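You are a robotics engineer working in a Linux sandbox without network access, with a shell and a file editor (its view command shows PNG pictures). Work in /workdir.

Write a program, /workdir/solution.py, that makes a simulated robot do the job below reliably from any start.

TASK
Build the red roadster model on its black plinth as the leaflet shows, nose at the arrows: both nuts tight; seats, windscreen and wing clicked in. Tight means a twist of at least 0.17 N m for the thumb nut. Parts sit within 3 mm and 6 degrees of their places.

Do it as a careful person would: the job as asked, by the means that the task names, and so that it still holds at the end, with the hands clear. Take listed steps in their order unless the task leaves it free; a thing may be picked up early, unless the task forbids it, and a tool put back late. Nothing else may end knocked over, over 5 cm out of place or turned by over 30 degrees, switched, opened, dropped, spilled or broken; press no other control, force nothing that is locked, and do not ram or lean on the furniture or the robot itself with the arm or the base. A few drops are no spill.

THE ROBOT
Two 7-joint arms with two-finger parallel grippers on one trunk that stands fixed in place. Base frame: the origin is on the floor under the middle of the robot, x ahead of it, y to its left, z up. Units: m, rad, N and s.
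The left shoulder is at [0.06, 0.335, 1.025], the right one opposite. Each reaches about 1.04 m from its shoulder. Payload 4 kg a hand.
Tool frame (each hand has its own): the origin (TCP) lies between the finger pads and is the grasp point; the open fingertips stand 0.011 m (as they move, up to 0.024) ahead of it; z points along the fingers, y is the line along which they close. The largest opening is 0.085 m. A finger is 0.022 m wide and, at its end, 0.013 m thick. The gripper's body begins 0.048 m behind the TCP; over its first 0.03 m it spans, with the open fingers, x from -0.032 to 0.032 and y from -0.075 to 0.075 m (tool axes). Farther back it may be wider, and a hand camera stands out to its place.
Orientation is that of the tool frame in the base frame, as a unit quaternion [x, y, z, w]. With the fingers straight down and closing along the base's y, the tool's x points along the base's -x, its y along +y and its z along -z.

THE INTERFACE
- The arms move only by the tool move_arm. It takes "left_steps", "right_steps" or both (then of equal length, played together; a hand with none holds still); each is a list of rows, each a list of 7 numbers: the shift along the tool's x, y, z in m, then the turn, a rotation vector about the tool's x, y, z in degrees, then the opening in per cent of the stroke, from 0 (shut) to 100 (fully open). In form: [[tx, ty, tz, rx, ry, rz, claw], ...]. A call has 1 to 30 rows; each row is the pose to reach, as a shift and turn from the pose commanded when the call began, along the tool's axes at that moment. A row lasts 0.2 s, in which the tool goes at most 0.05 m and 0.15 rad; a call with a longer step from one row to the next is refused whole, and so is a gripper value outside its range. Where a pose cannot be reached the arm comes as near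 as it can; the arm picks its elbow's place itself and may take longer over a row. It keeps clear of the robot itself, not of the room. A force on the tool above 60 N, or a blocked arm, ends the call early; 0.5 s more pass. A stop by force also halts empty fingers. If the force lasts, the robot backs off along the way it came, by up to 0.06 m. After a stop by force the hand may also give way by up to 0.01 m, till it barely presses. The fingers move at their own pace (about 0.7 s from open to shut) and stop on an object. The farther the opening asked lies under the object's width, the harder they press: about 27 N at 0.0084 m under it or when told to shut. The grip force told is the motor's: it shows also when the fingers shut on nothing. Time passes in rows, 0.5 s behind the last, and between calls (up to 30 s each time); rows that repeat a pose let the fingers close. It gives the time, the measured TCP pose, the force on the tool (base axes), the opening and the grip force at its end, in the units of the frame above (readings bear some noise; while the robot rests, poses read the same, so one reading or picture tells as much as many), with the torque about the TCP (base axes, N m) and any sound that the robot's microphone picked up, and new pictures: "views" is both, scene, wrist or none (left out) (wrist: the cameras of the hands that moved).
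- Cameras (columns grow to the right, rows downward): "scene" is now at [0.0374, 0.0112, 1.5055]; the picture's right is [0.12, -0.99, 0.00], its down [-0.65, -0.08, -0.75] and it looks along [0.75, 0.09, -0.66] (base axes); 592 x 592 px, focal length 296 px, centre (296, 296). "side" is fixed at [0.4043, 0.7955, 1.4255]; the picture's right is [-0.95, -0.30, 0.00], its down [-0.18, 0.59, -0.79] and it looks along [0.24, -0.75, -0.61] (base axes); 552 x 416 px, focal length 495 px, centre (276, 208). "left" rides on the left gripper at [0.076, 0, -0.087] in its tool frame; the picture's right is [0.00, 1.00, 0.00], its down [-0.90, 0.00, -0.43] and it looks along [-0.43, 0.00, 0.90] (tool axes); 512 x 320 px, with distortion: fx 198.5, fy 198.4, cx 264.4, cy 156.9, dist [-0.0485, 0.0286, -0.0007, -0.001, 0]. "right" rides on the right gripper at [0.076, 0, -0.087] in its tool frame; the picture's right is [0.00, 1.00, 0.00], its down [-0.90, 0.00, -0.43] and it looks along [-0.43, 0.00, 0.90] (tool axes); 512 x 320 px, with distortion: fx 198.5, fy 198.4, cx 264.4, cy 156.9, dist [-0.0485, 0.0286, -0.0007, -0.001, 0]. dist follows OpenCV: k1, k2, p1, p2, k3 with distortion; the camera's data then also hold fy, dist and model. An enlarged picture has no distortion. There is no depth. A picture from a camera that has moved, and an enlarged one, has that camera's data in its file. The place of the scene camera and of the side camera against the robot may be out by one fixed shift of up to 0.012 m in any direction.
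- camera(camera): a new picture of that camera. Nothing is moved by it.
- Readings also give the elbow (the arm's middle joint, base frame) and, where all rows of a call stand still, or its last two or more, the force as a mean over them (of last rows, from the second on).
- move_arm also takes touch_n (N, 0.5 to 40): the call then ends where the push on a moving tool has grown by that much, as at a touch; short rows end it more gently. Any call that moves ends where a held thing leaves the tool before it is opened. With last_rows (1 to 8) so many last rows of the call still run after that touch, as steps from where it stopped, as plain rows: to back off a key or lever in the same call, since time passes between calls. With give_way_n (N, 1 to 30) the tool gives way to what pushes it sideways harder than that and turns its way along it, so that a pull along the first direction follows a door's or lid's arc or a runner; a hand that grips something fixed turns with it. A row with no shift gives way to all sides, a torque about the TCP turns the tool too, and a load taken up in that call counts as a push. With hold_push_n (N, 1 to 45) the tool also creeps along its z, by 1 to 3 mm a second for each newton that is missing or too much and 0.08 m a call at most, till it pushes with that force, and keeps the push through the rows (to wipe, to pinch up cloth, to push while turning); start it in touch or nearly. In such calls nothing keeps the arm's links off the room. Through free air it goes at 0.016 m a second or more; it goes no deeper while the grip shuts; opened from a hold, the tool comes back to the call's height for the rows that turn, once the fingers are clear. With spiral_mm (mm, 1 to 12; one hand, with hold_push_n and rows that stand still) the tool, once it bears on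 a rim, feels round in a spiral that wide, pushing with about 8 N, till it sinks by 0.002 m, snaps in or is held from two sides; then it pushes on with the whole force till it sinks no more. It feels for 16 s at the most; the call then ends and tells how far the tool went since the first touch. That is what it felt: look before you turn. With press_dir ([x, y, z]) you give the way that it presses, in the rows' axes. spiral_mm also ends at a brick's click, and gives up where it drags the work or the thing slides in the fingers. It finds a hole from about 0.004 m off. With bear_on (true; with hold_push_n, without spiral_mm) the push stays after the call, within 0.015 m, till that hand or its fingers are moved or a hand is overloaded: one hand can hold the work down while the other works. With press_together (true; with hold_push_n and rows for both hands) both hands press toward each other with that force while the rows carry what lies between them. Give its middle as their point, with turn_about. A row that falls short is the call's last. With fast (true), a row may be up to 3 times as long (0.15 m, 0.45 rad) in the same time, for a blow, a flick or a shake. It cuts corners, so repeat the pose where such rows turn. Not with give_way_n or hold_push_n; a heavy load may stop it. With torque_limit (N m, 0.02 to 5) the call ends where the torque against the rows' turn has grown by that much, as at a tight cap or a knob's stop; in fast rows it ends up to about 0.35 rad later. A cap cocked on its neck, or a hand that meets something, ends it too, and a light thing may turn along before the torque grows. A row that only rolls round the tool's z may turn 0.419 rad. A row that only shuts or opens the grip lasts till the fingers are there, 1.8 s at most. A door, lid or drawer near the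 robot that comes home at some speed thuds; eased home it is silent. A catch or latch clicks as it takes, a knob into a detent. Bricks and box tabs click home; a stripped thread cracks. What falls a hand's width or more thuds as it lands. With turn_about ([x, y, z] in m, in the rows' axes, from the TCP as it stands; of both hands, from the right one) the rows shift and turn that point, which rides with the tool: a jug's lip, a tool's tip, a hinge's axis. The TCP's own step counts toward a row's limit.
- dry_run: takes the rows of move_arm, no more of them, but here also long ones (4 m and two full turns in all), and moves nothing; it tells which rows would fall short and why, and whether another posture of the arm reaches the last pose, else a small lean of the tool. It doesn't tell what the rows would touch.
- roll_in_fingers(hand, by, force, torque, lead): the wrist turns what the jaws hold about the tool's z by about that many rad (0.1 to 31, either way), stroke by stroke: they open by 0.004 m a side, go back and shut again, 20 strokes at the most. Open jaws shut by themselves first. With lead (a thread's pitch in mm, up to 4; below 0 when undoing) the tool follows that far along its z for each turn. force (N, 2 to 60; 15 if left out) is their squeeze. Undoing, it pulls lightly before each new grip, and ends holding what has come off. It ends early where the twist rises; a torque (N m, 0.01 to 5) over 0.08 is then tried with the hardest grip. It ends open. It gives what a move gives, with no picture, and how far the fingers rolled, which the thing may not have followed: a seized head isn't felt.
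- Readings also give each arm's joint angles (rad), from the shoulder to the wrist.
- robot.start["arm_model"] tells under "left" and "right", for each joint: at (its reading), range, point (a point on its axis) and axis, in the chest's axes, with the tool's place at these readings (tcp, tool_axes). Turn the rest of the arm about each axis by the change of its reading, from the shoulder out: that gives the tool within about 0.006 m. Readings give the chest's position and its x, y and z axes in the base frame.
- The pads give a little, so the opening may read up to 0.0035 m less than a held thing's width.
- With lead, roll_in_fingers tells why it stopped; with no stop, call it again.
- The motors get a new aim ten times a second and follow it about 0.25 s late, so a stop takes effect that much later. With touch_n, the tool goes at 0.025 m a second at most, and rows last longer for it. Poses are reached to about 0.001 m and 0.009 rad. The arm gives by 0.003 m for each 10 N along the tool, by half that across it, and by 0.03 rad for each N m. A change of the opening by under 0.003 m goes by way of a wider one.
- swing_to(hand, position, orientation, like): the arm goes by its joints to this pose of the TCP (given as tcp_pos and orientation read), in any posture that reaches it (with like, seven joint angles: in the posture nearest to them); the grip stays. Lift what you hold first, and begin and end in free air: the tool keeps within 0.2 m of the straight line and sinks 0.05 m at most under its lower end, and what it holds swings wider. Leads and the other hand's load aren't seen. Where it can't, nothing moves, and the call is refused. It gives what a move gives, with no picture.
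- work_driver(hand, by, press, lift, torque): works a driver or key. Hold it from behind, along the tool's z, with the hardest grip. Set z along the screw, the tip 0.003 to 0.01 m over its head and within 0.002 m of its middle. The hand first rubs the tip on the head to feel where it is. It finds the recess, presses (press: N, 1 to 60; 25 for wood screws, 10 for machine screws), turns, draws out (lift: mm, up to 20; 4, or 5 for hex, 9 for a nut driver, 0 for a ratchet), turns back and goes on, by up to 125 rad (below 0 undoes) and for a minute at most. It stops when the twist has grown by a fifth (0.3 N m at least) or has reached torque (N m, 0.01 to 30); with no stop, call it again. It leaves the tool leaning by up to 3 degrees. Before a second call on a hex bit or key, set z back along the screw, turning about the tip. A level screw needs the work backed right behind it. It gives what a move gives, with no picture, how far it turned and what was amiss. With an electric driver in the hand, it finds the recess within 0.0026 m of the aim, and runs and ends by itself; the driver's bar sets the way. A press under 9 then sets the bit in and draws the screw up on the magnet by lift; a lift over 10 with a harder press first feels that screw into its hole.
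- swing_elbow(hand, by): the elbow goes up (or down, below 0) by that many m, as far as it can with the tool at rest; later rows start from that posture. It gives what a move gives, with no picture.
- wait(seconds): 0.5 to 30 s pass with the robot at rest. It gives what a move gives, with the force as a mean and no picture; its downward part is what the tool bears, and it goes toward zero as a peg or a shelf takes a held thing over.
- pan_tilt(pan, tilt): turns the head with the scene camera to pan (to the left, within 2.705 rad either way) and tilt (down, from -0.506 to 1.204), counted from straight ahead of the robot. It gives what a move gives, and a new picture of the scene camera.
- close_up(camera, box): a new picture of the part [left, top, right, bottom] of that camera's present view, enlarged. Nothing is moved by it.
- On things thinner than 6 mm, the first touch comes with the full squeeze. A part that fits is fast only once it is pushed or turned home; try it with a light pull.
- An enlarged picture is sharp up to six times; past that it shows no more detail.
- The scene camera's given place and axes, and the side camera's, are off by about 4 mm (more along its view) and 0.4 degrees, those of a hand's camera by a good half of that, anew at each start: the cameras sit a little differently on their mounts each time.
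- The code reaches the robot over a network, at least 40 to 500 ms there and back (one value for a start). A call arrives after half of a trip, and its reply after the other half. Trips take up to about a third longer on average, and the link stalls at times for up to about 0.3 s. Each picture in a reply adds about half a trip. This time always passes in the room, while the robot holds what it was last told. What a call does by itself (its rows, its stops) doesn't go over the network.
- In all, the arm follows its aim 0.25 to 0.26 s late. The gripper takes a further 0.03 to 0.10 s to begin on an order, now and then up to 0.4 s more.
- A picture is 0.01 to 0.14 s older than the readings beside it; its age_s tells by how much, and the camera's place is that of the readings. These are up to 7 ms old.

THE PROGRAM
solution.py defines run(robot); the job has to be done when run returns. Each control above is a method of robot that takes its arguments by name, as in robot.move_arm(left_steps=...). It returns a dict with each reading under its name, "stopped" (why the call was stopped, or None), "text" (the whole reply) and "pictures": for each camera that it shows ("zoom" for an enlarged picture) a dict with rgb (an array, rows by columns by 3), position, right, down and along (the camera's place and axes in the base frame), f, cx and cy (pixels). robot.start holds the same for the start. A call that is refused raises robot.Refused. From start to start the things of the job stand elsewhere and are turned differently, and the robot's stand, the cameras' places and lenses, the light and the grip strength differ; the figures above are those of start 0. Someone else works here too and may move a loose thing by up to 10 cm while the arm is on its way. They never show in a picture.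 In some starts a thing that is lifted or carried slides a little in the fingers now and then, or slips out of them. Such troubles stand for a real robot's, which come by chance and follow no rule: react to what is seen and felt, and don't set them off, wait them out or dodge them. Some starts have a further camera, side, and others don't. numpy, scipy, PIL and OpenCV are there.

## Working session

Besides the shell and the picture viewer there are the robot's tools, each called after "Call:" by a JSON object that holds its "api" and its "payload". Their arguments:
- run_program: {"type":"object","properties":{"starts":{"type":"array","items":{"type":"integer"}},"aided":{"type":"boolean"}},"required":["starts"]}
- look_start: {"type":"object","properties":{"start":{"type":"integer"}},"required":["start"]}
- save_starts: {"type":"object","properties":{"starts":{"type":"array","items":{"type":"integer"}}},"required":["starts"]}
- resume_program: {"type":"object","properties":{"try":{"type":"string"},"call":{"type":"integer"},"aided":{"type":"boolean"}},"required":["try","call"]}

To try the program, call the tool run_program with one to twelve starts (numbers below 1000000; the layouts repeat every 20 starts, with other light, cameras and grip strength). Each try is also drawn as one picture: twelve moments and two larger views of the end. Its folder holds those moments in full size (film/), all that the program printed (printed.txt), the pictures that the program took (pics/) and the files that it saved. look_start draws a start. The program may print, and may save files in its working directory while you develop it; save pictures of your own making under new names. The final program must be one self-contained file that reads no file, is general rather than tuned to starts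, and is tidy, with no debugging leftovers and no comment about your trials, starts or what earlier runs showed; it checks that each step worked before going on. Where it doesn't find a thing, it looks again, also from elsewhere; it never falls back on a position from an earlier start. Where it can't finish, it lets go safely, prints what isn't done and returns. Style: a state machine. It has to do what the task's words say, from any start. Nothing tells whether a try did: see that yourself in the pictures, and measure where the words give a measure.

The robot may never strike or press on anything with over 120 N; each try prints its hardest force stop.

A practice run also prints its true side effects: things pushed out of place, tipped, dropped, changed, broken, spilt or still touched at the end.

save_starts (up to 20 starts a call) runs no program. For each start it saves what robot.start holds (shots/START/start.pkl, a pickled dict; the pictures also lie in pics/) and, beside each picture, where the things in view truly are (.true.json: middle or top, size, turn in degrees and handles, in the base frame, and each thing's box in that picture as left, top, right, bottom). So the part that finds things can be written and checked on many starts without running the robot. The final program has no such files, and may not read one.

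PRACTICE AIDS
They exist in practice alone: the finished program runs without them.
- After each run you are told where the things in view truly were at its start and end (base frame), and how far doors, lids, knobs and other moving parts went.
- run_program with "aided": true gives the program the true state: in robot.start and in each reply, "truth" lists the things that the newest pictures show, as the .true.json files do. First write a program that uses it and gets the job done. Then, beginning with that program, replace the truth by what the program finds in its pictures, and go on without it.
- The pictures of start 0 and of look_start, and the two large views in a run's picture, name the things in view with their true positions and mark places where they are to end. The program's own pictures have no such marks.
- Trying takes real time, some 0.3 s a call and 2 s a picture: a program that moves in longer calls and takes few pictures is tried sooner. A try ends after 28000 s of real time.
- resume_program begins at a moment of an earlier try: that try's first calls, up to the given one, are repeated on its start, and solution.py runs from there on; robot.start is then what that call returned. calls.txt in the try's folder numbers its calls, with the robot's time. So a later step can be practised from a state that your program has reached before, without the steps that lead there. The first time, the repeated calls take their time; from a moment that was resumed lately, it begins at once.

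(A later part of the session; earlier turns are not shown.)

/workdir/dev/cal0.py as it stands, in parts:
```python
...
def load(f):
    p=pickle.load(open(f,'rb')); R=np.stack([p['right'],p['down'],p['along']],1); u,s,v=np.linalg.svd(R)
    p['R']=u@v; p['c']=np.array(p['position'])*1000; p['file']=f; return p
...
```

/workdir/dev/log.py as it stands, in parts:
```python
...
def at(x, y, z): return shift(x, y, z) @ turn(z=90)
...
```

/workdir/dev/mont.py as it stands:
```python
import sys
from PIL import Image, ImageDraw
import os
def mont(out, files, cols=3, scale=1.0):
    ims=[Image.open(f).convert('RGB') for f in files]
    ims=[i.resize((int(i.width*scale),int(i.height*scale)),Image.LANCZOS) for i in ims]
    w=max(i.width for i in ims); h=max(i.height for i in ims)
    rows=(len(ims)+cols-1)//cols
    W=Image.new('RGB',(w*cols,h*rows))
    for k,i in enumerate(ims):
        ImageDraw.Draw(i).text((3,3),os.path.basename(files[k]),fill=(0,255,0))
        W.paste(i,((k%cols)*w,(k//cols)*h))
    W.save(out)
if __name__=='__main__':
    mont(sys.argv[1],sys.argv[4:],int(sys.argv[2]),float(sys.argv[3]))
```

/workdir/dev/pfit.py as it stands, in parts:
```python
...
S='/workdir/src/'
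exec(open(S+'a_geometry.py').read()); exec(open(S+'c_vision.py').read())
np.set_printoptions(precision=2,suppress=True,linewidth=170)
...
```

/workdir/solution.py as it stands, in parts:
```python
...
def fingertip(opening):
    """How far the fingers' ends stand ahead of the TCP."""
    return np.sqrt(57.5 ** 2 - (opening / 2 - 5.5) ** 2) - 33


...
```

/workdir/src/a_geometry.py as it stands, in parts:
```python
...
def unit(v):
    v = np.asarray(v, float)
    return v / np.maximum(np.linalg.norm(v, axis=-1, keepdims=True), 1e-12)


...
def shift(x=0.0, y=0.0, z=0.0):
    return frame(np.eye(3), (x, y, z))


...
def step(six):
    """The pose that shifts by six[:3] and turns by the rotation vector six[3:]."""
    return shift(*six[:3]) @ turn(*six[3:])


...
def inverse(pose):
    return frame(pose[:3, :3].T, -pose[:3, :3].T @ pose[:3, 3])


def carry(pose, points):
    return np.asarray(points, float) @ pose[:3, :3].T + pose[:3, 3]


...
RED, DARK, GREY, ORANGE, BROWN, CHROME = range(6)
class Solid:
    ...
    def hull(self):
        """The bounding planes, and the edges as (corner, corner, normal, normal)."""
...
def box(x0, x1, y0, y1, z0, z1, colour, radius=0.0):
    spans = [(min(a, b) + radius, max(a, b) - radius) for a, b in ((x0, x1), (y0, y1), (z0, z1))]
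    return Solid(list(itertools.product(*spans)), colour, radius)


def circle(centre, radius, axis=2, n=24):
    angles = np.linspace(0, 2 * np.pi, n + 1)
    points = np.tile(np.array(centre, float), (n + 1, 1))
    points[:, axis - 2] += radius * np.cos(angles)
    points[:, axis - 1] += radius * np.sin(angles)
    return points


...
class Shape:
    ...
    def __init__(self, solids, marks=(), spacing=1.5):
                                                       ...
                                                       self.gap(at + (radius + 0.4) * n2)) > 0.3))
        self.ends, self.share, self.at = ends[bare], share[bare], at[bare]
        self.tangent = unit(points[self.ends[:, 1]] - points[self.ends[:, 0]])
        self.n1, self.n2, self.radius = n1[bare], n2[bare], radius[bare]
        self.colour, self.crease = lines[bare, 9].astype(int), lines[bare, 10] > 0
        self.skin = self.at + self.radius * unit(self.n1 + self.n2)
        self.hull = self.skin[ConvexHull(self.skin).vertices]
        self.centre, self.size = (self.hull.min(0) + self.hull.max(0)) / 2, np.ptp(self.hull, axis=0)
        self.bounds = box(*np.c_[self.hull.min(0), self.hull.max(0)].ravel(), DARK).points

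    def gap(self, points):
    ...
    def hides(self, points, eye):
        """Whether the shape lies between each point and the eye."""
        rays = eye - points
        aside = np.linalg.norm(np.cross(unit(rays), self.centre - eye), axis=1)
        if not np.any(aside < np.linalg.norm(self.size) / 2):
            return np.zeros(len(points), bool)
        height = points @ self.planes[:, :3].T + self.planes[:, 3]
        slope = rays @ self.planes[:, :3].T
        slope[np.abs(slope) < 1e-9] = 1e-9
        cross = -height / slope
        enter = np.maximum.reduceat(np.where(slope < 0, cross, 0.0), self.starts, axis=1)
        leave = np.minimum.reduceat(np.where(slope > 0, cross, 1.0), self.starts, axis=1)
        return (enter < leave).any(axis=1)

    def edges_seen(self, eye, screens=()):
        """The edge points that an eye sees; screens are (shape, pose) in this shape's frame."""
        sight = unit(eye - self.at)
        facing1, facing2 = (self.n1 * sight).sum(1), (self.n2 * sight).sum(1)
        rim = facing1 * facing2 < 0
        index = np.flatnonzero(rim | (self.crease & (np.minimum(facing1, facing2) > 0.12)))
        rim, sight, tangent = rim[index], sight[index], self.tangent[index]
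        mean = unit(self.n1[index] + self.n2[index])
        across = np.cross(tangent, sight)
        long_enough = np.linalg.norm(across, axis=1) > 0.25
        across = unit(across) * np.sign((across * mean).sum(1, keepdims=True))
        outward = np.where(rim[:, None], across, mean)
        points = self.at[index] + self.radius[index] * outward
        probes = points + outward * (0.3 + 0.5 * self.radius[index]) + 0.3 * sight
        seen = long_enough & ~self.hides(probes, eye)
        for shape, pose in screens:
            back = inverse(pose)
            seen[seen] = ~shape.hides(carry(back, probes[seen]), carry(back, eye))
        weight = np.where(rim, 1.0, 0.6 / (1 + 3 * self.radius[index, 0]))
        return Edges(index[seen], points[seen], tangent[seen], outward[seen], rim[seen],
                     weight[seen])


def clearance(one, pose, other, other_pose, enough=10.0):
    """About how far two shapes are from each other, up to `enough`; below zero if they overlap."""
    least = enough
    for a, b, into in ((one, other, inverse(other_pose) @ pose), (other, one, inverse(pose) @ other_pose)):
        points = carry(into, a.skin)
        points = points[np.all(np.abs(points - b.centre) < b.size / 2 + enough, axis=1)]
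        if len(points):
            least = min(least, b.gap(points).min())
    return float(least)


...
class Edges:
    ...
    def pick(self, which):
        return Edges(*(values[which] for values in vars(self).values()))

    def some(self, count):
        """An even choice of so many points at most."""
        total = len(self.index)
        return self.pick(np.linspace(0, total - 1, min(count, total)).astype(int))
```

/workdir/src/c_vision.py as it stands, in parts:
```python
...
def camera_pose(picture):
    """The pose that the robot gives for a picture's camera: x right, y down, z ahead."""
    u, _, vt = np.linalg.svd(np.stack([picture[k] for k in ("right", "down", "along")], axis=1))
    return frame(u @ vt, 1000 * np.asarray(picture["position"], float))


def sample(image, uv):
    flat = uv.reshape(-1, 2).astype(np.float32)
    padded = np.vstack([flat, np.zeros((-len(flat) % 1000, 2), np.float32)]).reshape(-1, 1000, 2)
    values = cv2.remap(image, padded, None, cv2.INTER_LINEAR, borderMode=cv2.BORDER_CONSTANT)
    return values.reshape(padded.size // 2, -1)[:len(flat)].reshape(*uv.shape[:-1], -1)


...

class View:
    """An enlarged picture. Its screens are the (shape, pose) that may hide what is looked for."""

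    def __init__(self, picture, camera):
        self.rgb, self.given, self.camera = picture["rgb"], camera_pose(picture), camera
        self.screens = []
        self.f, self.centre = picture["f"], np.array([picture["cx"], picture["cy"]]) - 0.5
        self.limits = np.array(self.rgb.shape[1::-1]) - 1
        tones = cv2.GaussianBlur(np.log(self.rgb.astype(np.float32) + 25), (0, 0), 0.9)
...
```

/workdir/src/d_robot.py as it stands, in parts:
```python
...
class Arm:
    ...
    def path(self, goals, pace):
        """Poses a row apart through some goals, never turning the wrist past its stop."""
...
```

View /tmp/m.png

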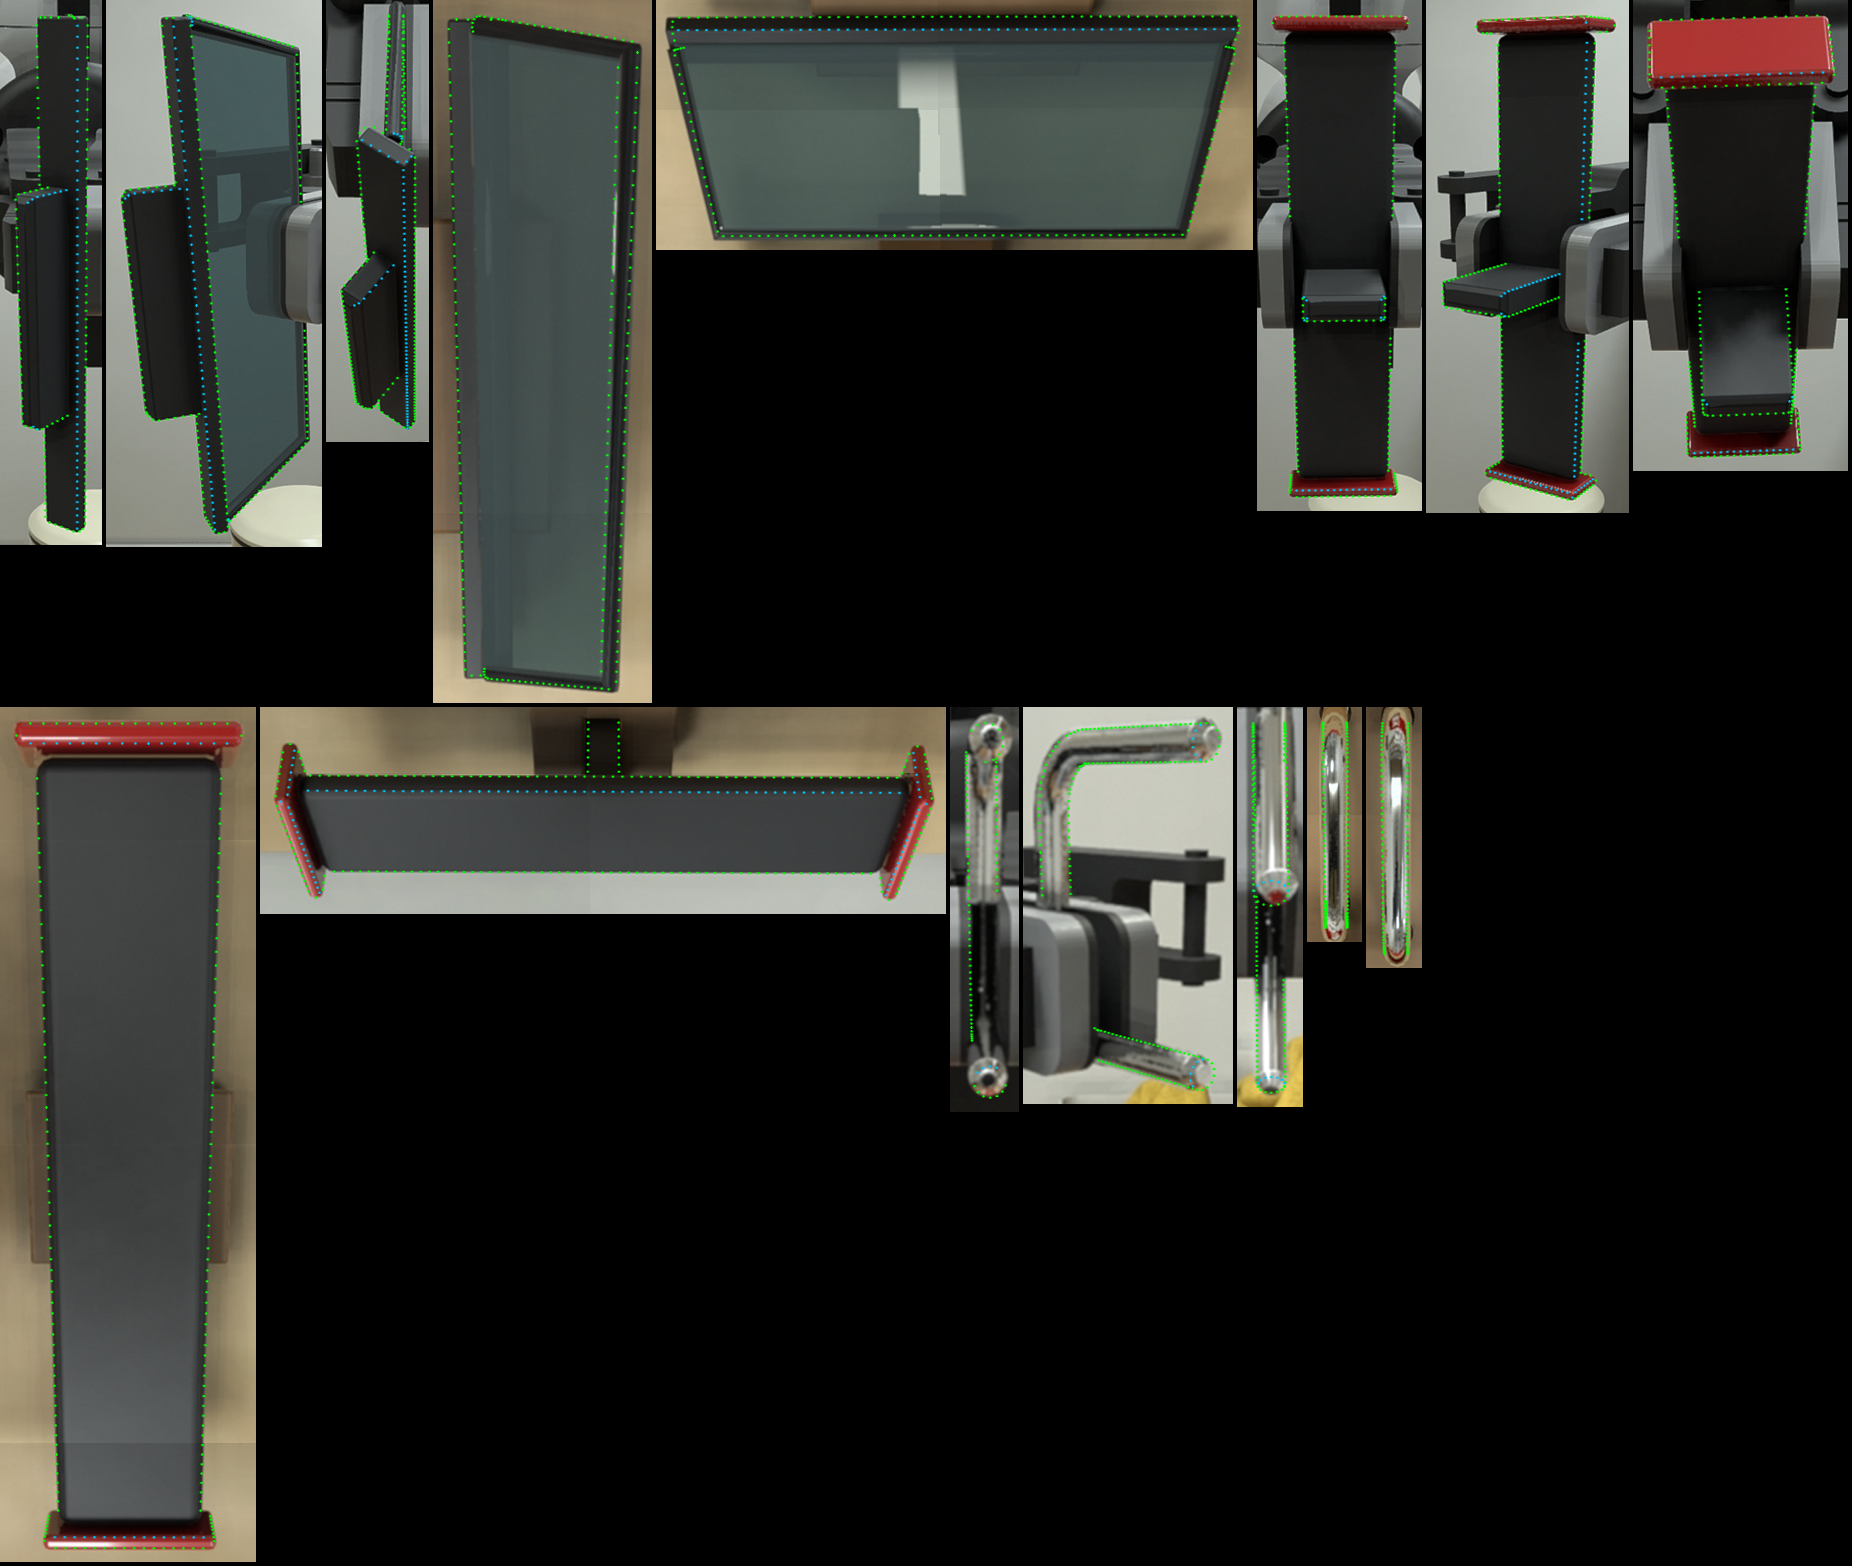

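```bash
cd /workdir && python3 /tmp/u2.py w >/dev/null && python3 - <<'E'
import sys; sys.path.insert(0,'/workdir/dev')
from pfit import *
h=step([-2.54,2.,47.7,105.91,-108.58,38.88]); t=inverse(h); print(t); print(np.degrees(np.arctan2(t[2,1],t[0,1])))
print('tip',carry(t,(0,0,fingertip(2))))
E
sed -i 's/\[(half, \$-34.53)\]/[(half, $-35.2)]/; s/tube(path, \$2.12, CHROME)/tube(path, $2.35, CHROME)/' src/b_parts.tpl; grep -n "35.2\|2.35" src/b_parts.tpl; cp src/c_vision.py dev/c_vision_old.py; sed -i "s#exec(open(S+'c_vision.py').read())#exec(open('/workdir/dev/c_vision_old.py').read())#" dev/pfit.py; grep -n "stopped\|STOP" runs/006_start0/printed.txt | head -5; sed -n 1,3p runs/006_start0/calls.txt | cut -c1-300; python3 - <<'E'
import pickle
d=pickle.load(open('/workdir/shots/0/start.pkl','rb')); print(d.keys()); print(d['text'][:1500])
E
```

```text
[[ -0.04  -0.8    0.6  -27.01]
 [ -1.     0.    -0.06   0.38]
 [  0.05  -0.6   -0.8   39.45]
 [  0.     0.     0.     1.  ]]
-143.201851697621
tip [-12.47  -1.11  20.  ]
185:               for a in np.linspace(0, np.pi / 2, 5)] + [(half, $-35.2)]
187:    return Shape(tube(path, $2.35, CHROME), spacing=1.0)
19:    #85 120s move_arm left {'touch_n': 3} tcp [742.6  97.5 778.7] F [0.0, -0.5, -0.7] M [-0.03, 0.11, 0.01] open 0.0443 25.9 STOP:stopped in row 17 (left hand): the force on the tool changed by as much as was asked; the commanded pose now lies on the row's line, as far along as the tool got ["stopped in row 17 (left hand): the force on the tool changed by as much as was asked; the commanded pose now lies on the row's line, as far along as the tool got"]
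38:    #122 188s move_arm left {'touch_n': 3} tcp [710.8 393.3 799.6] F [0.3, 0.1, 0.3] M [0.08, -0.03, -0.03] open 0.015 26.8 STOP:stopped in row 17 (left hand): the force on the tool changed by as much as was asked; the commanded pose now lies on the row's line, as far along as the tool got ["stopped in row 17 (left hand): the force on the tool changed by as much as was asked; the commanded pose now lies on the row's line, as far along as the tool got"]
57:    #154 252s move_arm right {'touch_n': 3} tcp [ 735.3 -171.4  800.7] F [-0.4, 0.1, 1.1] M [-0.02, -0.02, -0.01] open 0.0141 26.9 STOP:stopped in row 17 (right hand): the force on the tool changed by as much as was asked; the commanded pose now lies on the row's line, as far along as the tool got ["stopped in row 17 (right hand): the force on the tool changed by as much as was asked; the commanded pose now lies on the row's line, as far along as the tool got"]
74:    #180 302s move_arm right {'touch_n': 3} tcp [ 629.6 -212.8  780.7] F [-0.2, 0.2, 0.4] M [0.02, 0.0, -0.02] open 0.012 27.0 STOP:stopped in row 16 (right hand): the force on the tool changed by as much as was asked; the commanded pose now lies on the row's line, as far along as the tool got ["stopped in row 16 (right hand): the force on the tool changed by as much as was asked; the commanded pose now lies on the row's line, as far along as the tool got"]
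93:    #209 353s move_arm right {'touch_n': 3} tcp [ 557.1 -198.2  796.4] F [0.0, -0.1, 0.5] M [0.03, -0.01, 0.02] open 0.0288 27.1 STOP:stopped in row 16 (right hand): the force on the tool changed by as much as was asked; the commanded pose now lies on the row's line, as far along as the tool got ["stopped in row 16 (right hand): the force on the tool changed by as much as was asked; the commanded pose now lies on the row's line, as far along as the tool got"]
1 4.2 s move_arm
2 8.1 s move_arm
3 8.2 s close_up
dict_keys(['stopped', 'text', 'time_s', 'left_tcp_pos', 'left_orientation', 'left_contact_force', 'left_moment', 'left_opening', 'left_finger_force', 'left_joint angles', 'left_elbow', 'right_tcp_pos', 'right_orientation', 'right_contact_force', 'right_moment', 'right_opening', 'right_finger_force', 'right_joint angles', 'right_elbow', 'chest position', 'chest axes', 'head pan, tilt', 'pictures', 'arm_model'])
time_s: 0.0
left_tcp_pos: [0.43, 0.1625, 1.0608]
left_orientation: [0.0, 1.0, 0.0, 0.0]
left_contact_force: [-0.1, 0.0, -0.3]
left_moment: [0.0, 0.03, 0.01]
left_opening: 0.0852
left_finger_force: 0.1
left_joint angles: [-0.089, 0.307, -0.695, 1.52, 0.199, 1.386, 2.522]
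left_elbow: [0.1832, 0.3462, 1.4263]
right_tcp_pos: [0.5095, -0.283, 0.9883]
right_orientation: [0.0, 1.0, 0.0, 0.0]
right_contact_force: [-0.2, -0.2, 0.4]
right_moment: [-0.02, -0.05, -0.01]
right_opening: 0.0851
right_finger_force: 0.1
right_joint angles: [-0.492, 0.569, -0.965, 1.536, 0.478, 1.29, 2.609]
right_elbow: [0.2498, -0.4427, 1.3817]
chest position: [0.0, 0.0001, 1.0247]
chest axes: [[1.0, 0.0, 0.0], [0.0, 1.0, 0.0], [0.0, 0.0, 1.0]]
head pan, tilt: [0.119, 0.719]
```

```bash
cd /workdir && grep -A14 "== windscreen" runs/006_start0/printed.txt | cut -c1-200; ls runs/006_start0/*windscreen*jpg; python3 dev/mont.py /tmp/m2.png 3 1.0 runs/006_start0/f0*_windscreen.jpg
```

```text
== windscreen
  f052_windscreen #397 score 0.70 n 347 moved [ 0.2  -0.43 -0.22 -0.75  1.01  0.68] doubt [0.36 0.33 0.38 0.17 1.22 1.03] (620, 514) 0.7s
    #399 655s move_arm right {'touch_n': 6} tcp [ 732.3 -264.7  798. ] F [-0.8, -0.7, -0.7] M [0.01, -0.02, 0.0] open 0.0114 0.0 STOP:stopped in row 6 (right hand): the force on the tool changed by as
   miss [  1.68  -3.7  -11.88  -0.3    0.02  -0.03]
  f053_windscreen #400 score 0.83 n 222 moved [ 0.18 -1.32  0.    2.79 -1.24 -1.44] doubt [0.28 0.31 0.38 0.24 0.79 0.64] (320, 512) 0.4s
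    #401 657s move_arm right {} tcp [ 732.6 -265.4  798.2] F [-0.2, -2.3, 0.1] M [-0.07, 0.02, 0.0] open 0.0017 20.7  []
    #402 659s move_arm right {} tcp [ 732.2 -265.4  823.2] F [0.5, 0.4, 0.6] M [0.0, 0.01, -0.05] open 0.0017 21.5  []
   before vs plan [-2.21  5.8  11.01  3.07  1.85  0.55] width 2.5 1.7
  f054_windscreen #403 score 0.63 n 248 moved [ 0.52  0.83  5.96  0.68 -2.15 -0.08] doubt [0.58 0.08 0.96 0.27 1.8  0.15] (320, 512) 0.3s
  f055_windscreen #417 score 0.70 n 260 moved [-2.45  0.08  6.1   0.37  3.96 -0.05] doubt [0.65 0.08 0.93 0.26 1.64 0.14] (320, 512) 0.4s
    #418 690s move_arm right {} tcp [ 732.1 -268.7  809.6] F [0.4, 0.9, 0.3] M [0.02, -0.04, -0.01] open 0.0017 20.6  []
    #419 692s move_arm right {} tcp [ 732.3 -269.6  809.8] F [-0.7, 0.8, -0.5] M [-0.02, 0.03, 0.0] open 0.0017 20.6  []
    #420 692s move_arm right {} tcp [ 732.  -269.4  809. ] F [0.7, -0.2, -0.5] M [0.0, -0.02, -0.01] open 0.0017 20.3  []
    #421 694s move_arm right {} tcp [ 732.9 -268.9  808.8] F [-0.2, 0.1, -0.2] M [0.03, 0.02, -0.02] open 0.0017 20.7  []
    #422 697s move_arm right {'touch_n': 3} tcp [ 732.8 -269.7  796.5] F [-0.4, 1.6, 1.1] M [0.06, -0.05, 0.1] open 0.0017 21.1 STOP:stopped in row 16 (right hand): the force on the tool changed by as
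runs/006_start0/f052_windscreen.jpg
runs/006_start0/f053_windscreen.jpg
runs/006_start0/f054_windscreen.jpg
runs/006_start0/f055_windscreen.jpg
runs/006_start0/f056_windscreen.jpg
runs/006_start0/u_windscreen_0.jpg
runs/006_start0/u_windscreen_1.jpg
runs/006_start0/u_windscreen_2.jpg
```

View /tmp/m2.png

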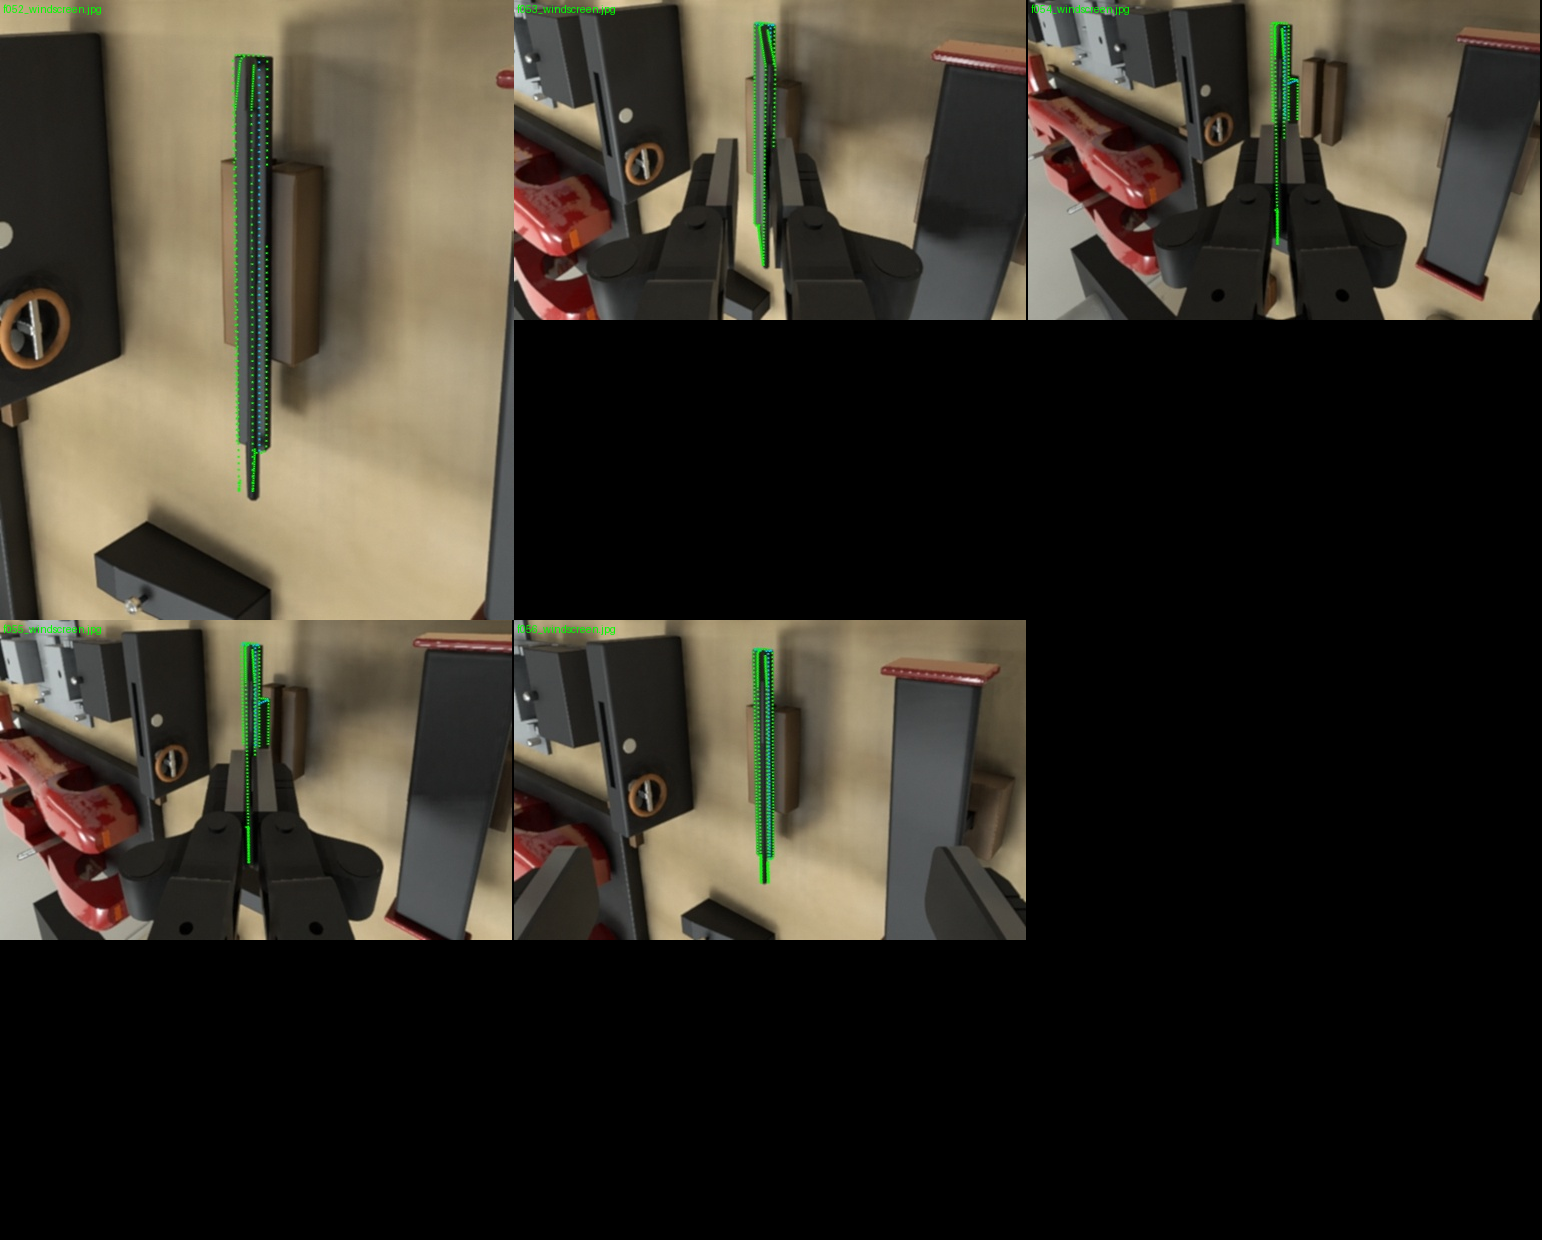

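```bash
cd /workdir && python3 - <<'E'
p='src/c_vision.py'; t=open(p).read()
a=t.index('class View:')
t=t[:a]+'''class Slack:
    """Small unknown steps along and about three axes, each expected within its spread."""

    def __init__(self, *spread):
        self.spread, self.x = np.maximum(spread, 0.001), np.zeros(6)


class Loose:
    """A pose known but for some slack; its joints are (slack, the frame that it counts in)."""

    def __init__(self, start, *joints):
        self.start, self.joints = start, list(joints)

    @property
    def pose(self):
        pose = self.start
        for slack, pivot in self.joints:
            pose = pivot @ step(slack.x) @ inverse(pivot) @ pose
        return pose

    def rates(self, points, gradients, slacks):
        """How fast points that ride along climb their gradients with each of some slacks."""
        rates = np.zeros((len(points), len(slacks), 6))
        for slack, pivot in self.joints:
            if slack in slacks:
                moments = np.radians(np.cross(points - pivot[:3, 3], gradients))
                rates[:, slacks.index(slack)] = np.c_[gradients @ pivot[:3, :3],
                                                      moments @ pivot[:3, :3]]
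        return rates.reshape(len(points), -1)


class Body(Loose):
    """A shape to be fitted; a fit tells how many edge points show, and the share that are met."""

    def __init__(self, shape, start, *joints):
        super().__init__(start, *joints)
        self.shape, self.count, self.score = shape, 0, 0.0

    @property
    def worth(self):
        """The score, marked down where few edge points show."""
        return self.score * self.count / (self.count + 10)


class View(Loose):
    """An enlarged picture. Its screens are the (shape, pose) that may hide what is looked for."""

    def __init__(self, picture, mount):
        given = camera_pose(picture)
        super().__init__(given, (mount, given))
        self.rgb, self.screens, self.maps = picture["rgb"], [], {}
        self.f, self.centre = picture["f"], np.array([picture["cx"], picture["cy"]]) - 0.5
        self.limits = np.array(self.rgb.shape[1::-1]) - 1
        tones = cv2.GaussianBlur(np.log(self.rgb.astype(np.float32) + 25), (0, 0), 0.9)
        light = tones.mean(axis=2, keepdims=True)
        tones = light + 2 * (tones - light)
        self.slopes = [cv2.Sobel(tones, -1, dx, 1 - dx, scale=0.125) for dx in (1, 0)]
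        self.grain = float(np.median(np.linalg.norm(self.slopes[0], axis=2)))

    def pixels(self, local):
        """Where points given in the camera's frame show."""
        return local[..., :2] / np.maximum(local[..., 2:], 1.0) * self.f + self.centre

    def project(self, points):
        return self.pixels(carry(inverse(self.pose), points))

    def on_level(self, uv, height):
        """The points at a given height that show at some pixels."""
        uv, pose = np.asarray(uv, float), self.pose
        rays = np.concatenate([(uv - self.centre) / self.f, np.ones_like(uv[..., :1])], axis=-1)
        rays, eye = rays @ pose[:3, :3].T, pose[:3, 3]
        return eye + rays * (height - eye[2]) / np.minimum(rays[..., 2:], -1e-6)

    def shows(self, uv, margin=3):
        return np.all((uv >= margin) & (uv <= self.limits - margin), axis=-1)

    def edges(self, shape, pose):
        """The edge points in this picture of a shape at a pose."""
        corners = self.project(carry(pose, shape.bounds))
        if np.any(corners.max(0) < 0) or np.any(corners.min(0) > self.limits):
            return shape.no_edges
        edges = shape.edges_seen(pose, self.pose[:3, 3], self.screens)
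        return edges.pick(self.shows(self.project(carry(pose, edges.points))))

    def trace(self, edges, pose):
        """The pixels of edge points, the directions across them, and how those go with a shift."""
        camera = self.pose
        to_camera = inverse(camera) @ pose
        local = carry(to_camera, edges.points)
        uv = self.pixels(local)
        along = unit(self.pixels(carry(to_camera, edges.points + 0.1 * edges.tangent)) - uv)
        across = along[:, ::-1] * [1, -1]
        gradients = np.c_[across, -(across * local[:, :2]).sum(1) / local[:, 2]]
        return uv, across, self.f / local[:, 2:] * gradients @ camera[:3, :3].T

    def strength(self, uv, across):
        """How strongly the picture changes across a direction, and not along it."""
        dx, dy = self.slopes if uv is None else (sample(slope, uv) for slope in self.slopes)
        nx, ny = across[..., :1], across[..., 1:]
        return np.maximum(np.linalg.norm(dx * nx + dy * ny, axis=-1)
                          - np.linalg.norm(dx * ny - dy * nx, axis=-1), 0)

    def clarity(self, strength):
        """An edge's strength as a figure from 0 to 1."""
        return strength ** 2 / (strength ** 2 + (0.035 + 1.5 * self.grain) ** 2)

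    def edges_near(self, uv, across, reach):
        """For each point, the offsets (px) and clarities of the best edges on a line across."""
        offsets = np.arange(-np.ceil(reach) - 1, np.ceil(reach) + 1.1, 0.5)
        line = uv[:, None] + offsets[:, None] * across[:, None]
        aside = 1.5 * across[:, None, ::-1] * [1, -1]
        level = np.mean([self.strength(line + k * aside, across[:, None]) for k in (-1, 1)], axis=0)
        before, here, after = level[:, :-4], level[:, 2:-2], level[:, 4:]
        peak = (here >= level[:, 1:-3]) & (here > level[:, 3:-1])
        finer = np.clip(0.5 * (after - before) / np.maximum(2 * here - before - after, 1e-9), -1, 1)
        best = np.argsort(-np.where(peak, here, 0), axis=1)[:, :5]
        return (np.take_along_axis(offsets[2:-2] + finer, best, 1),
                np.take_along_axis(np.where(peak, self.clarity(here), 0), best, 1))

    def edge_maps(self, slack):
        """For each of eight directions, the clearest edge within `slack` px of each pixel."""
        if "sharp" not in self.maps:
            ways = circle((0, 0, 0), 1, n=16)[:8, :2].astype(np.float32)
            self.maps["sharp"] = [(255 * self.clarity(self.strength(None, way))).astype(np.uint8)
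                                  for way in ways]
        if slack not in self.maps:
            disc = cv2.getStructuringElement(cv2.MORPH_ELLIPSE, (2 * slack + 1,) * 2)
            self.maps[slack] = np.stack([cv2.GaussianBlur(cv2.dilate(sharp, disc), (0, 0), slack / 2)
                                         for sharp in self.maps["sharp"]])
        return self.maps[slack]

    def cells(self, poses, points):
        """The rows and columns at which some points of a thing show in each of many poses."""
        poses = (inverse(self.pose) @ poses).astype(np.float32)
        local = points.astype(np.float32) @ poses[:, :3, :3].swapaxes(1, 2) + poses[:, None, :3, 3]
        uv = np.rint(self.pixels(local)).clip(0, self.limits).astype(int)
        return uv[..., 1], uv[..., 0]

    def rate(self, edges, pose, poses, slack):
        """How well edges seen at one pose are met, within `slack` mm, at each of many near it."""
        _, across, gradients = self.trace(edges, pose)
        ways = np.rint(np.arctan2(across[:, 1], across[:, 0]) / np.pi * 8).astype(int) % 8
        scale = np.median(np.linalg.norm(gradients, axis=1))
        maps = self.edge_maps(int(np.clip(round(0.7 * slack * scale), 1, 8)))
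        return maps[(ways, *self.cells(poses, edges.points))] @ edges.weight / 255


def align(bodies, views, slacks, reach):
    """Sets the slacks so that the bodies' edges lie on those within `reach` mm in the views."""
    spread = np.concatenate([slack.spread for slack in slacks])
    for wide in (reach, max(reach / 2.5, 0.8), 0.8):
        rows = []
        for (number, body), view in itertools.product(enumerate(bodies), views):
            pose = body.pose
            edges = view.edges(body.shape, pose)
            if len(edges.index) < 3:
                continue
            points = carry(pose, edges.points)
            uv, across, gradients = view.trace(edges, pose)
            scale = np.linalg.norm(gradients, axis=1)
            rates = body.rates(points, gradients, slacks) - view.rates(points, gradients, slacks)
            rows.append((*view.edges_near(uv, across, max(wide * np.median(scale), 3)), rates,
                         scale[:, None], edges.weight, np.full(len(uv), number)))
        if not rows:
            return
        offsets, clarity, rates, scale, weight, owner = map(np.concatenate, zip(*rows))
        x = np.concatenate([slack.x for slack in slacks])
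        noise, misses = np.hypot(0.15 * scale, 0.5), offsets
        for blur in np.geomspace(wide / 1.6, wide / 5, 8):
            belief = clarity * np.exp(-0.5 * (misses / np.hypot(blur * scale, 0.5)) ** 2)
            belief *= 0.1 * weight[:, None] / noise ** 2 / (belief.sum(1, keepdims=True) + 0.15)
            change = np.linalg.solve((rates.T * belief.sum(1)) @ rates + np.diag(spread ** -2.0),
                                     rates.T @ (belief * offsets).sum(1) - x / spread ** 2)
            misses = offsets - (rates @ change)[:, None]
        for slack, six in zip(slacks, (x + change).reshape(-1, 6)):
            slack.x = six
    met = (clarity * np.exp(-0.5 * (misses / (2 * noise)) ** 2)).max(axis=1)
    for number, body in enumerate(bodies):
        own = owner == number
        body.count, body.score = int(own.sum()), met[own] @ weight[own] / max(weight[own].sum(), 1)


def fit_near(shape, views, pose, spread, pivot, reach=2.0):
    """Fits a shape close to a given pose; `spread` counts in the frame `pivot`."""
    slack = Slack(*spread)
    body = Body(shape, pose, (slack, pivot))
    align([body], views, [slack], reach)
    return body


def fit_around(shape, views, pose, spread, pivot, leeway):
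    """Like fit_near, but first tries all steps up to `leeway`, in mm and degrees."""
    best = fit_near(shape, views, pose, spread, pivot)
    lever = np.linalg.norm(carry(inverse(pivot) @ pose, shape.skin), axis=1).mean()
    spans = np.array(leeway, float) * np.repeat([1, np.radians(lever)], 3)
    slack = max(1.2, (np.prod(2 * spans[spans > 0]) / 12000) ** (1 / np.count_nonzero(spans)))
    steps = np.array(list(itertools.product(*(
        np.linspace(-limit, limit, 2 * int(np.ceil(span / slack)) + 1)
        for limit, span in zip(leeway, spans)))))
    moves = np.tile(np.eye(4), (len(steps), 1, 1))
    moves[:, :3, :3] = Rotation.from_rotvec(steps[:, 3:], degrees=True).as_matrix()
    moves[:, :3, 3] = steps[:, :3]
    poses, ratings = pivot @ moves @ inverse(pivot) @ pose, np.zeros(len(moves))
    for view in views:
        edges = view.edges(shape, pose).some(90)
        if len(edges.index) >= 10:
            ratings += view.rate(edges, pose, poses, slack)
    for start in distinct(poses, ratings, shape, 3, 2.5):
        fit = fit_near(shape, views, start, spread, start @ inverse(pose) @ pivot, max(2.0, slack))
        if fit.worth > 1.04 * best.worth:
            best = fit
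    return best


def distinct(poses, ratings, shape, count, distance):
    """The best rated poses that lie some distance from each other."""
    marks = shape.centre + np.vstack([np.diag(shape.size), -np.diag(shape.size)]) / 2
    order = np.argsort(-ratings)[:2000]
    places = marks @ poses[order, :3, :3].swapaxes(1, 2) + poses[order, None, :3, 3]
    chosen = []
    while len(order) and len(chosen) < count:
        chosen.append(poses[order[0]])
        far = np.linalg.norm(places - places[0], axis=2).max(axis=1) > distance
        order, places = order[far], places[far]
    return chosen
'''
open(p,'w').write(t)

p='src/a_geometry.py'; t=open(p).read()
a=t.index('    def edges_seen'); b=t.index('def clearance')
t=t[:a]+'''    def edges_seen(self, pose, eye, screens=()):
        """The edge points that an eye sees of the shape at a pose; screens are (shape, pose)."""
        eye = carry(inverse(pose), eye)
        sight = unit(eye - self.at)
        facing1, facing2 = (self.n1 * sight).sum(1), (self.n2 * sight).sum(1)
        rim = facing1 * facing2 < 0
        index = np.flatnonzero(rim | (self.crease & (np.minimum(facing1, facing2) > 0.12)))
        rim, sight, tangent = rim[index], sight[index], self.tangent[index]
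        mean = unit(self.n1[index] + self.n2[index])
        across = np.cross(tangent, sight)
        seen = np.linalg.norm(across, axis=1) > 0.25
        across = unit(across) * np.sign((across * mean).sum(1, keepdims=True))
        outward = np.where(rim[:, None], across, mean)
        points = self.at[index] + self.radius[index] * outward
        probes = points + outward * (0.3 + 0.5 * self.radius[index]) + 0.3 * sight
        seen[seen] = ~self.hides(probes[seen], eye)
        for shape, place in screens:
            into = inverse(place) @ pose
            if shape is not self or np.linalg.norm(carry(into, self.centre) - self.centre) > 20:
                seen[seen] = ~shape.hides(carry(into, probes[seen]), carry(into, eye))
        weight = np.where(rim, 1.0, 0.6 / (1 + 3 * self.radius[index, 0]))
        return Edges(index, points, tangent, outward, rim, weight).pick(seen)


'''+t[b:]
t=t.replace('''        if not np.any(aside < np.linalg.norm(self.size) / 2):
            return np.zeros(len(points), bool)
        height = points @ self.planes[:, :3].T + self.planes[:, 3]
        slope = rays @ self.planes[:, :3].T
''','''        hidden = aside < np.linalg.norm(self.size) / 2
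        if not hidden.any():
            return hidden
        height = points[hidden] @ self.planes[:, :3].T + self.planes[:, 3]
        slope = rays[hidden] @ self.planes[:, :3].T
''').replace('''        return (enter < leave).any(axis=1)
''','''        hidden[hidden] = (enter < leave).any(axis=1)
        return hidden
''')
t=t.replace('''        self.bounds = box(*np.c_[self.hull.min(0), self.hull.max(0)].ravel(), DARK).points
''','''        self.no_edges = Edges(*np.zeros((6, 0)))
        self.bounds = self.around(0)

    def around(self, margin):
        """The corners of a box that leaves a margin round the shape."""
        return self.centre + (self.size / 2 + margin) * list(itertools.product((-1, 1), repeat=3))
''')
open(p,'w').write(t)
E
git -C /workdir status >/dev/null 2>&1 || echo "no git"; grep -n "edges_seen" -r dev/*.py
```

```text
no git
dev/c_vision_old.py:88:        edges = shape.edges_seen(carry(back, camera[:3, 3]), screens)
```

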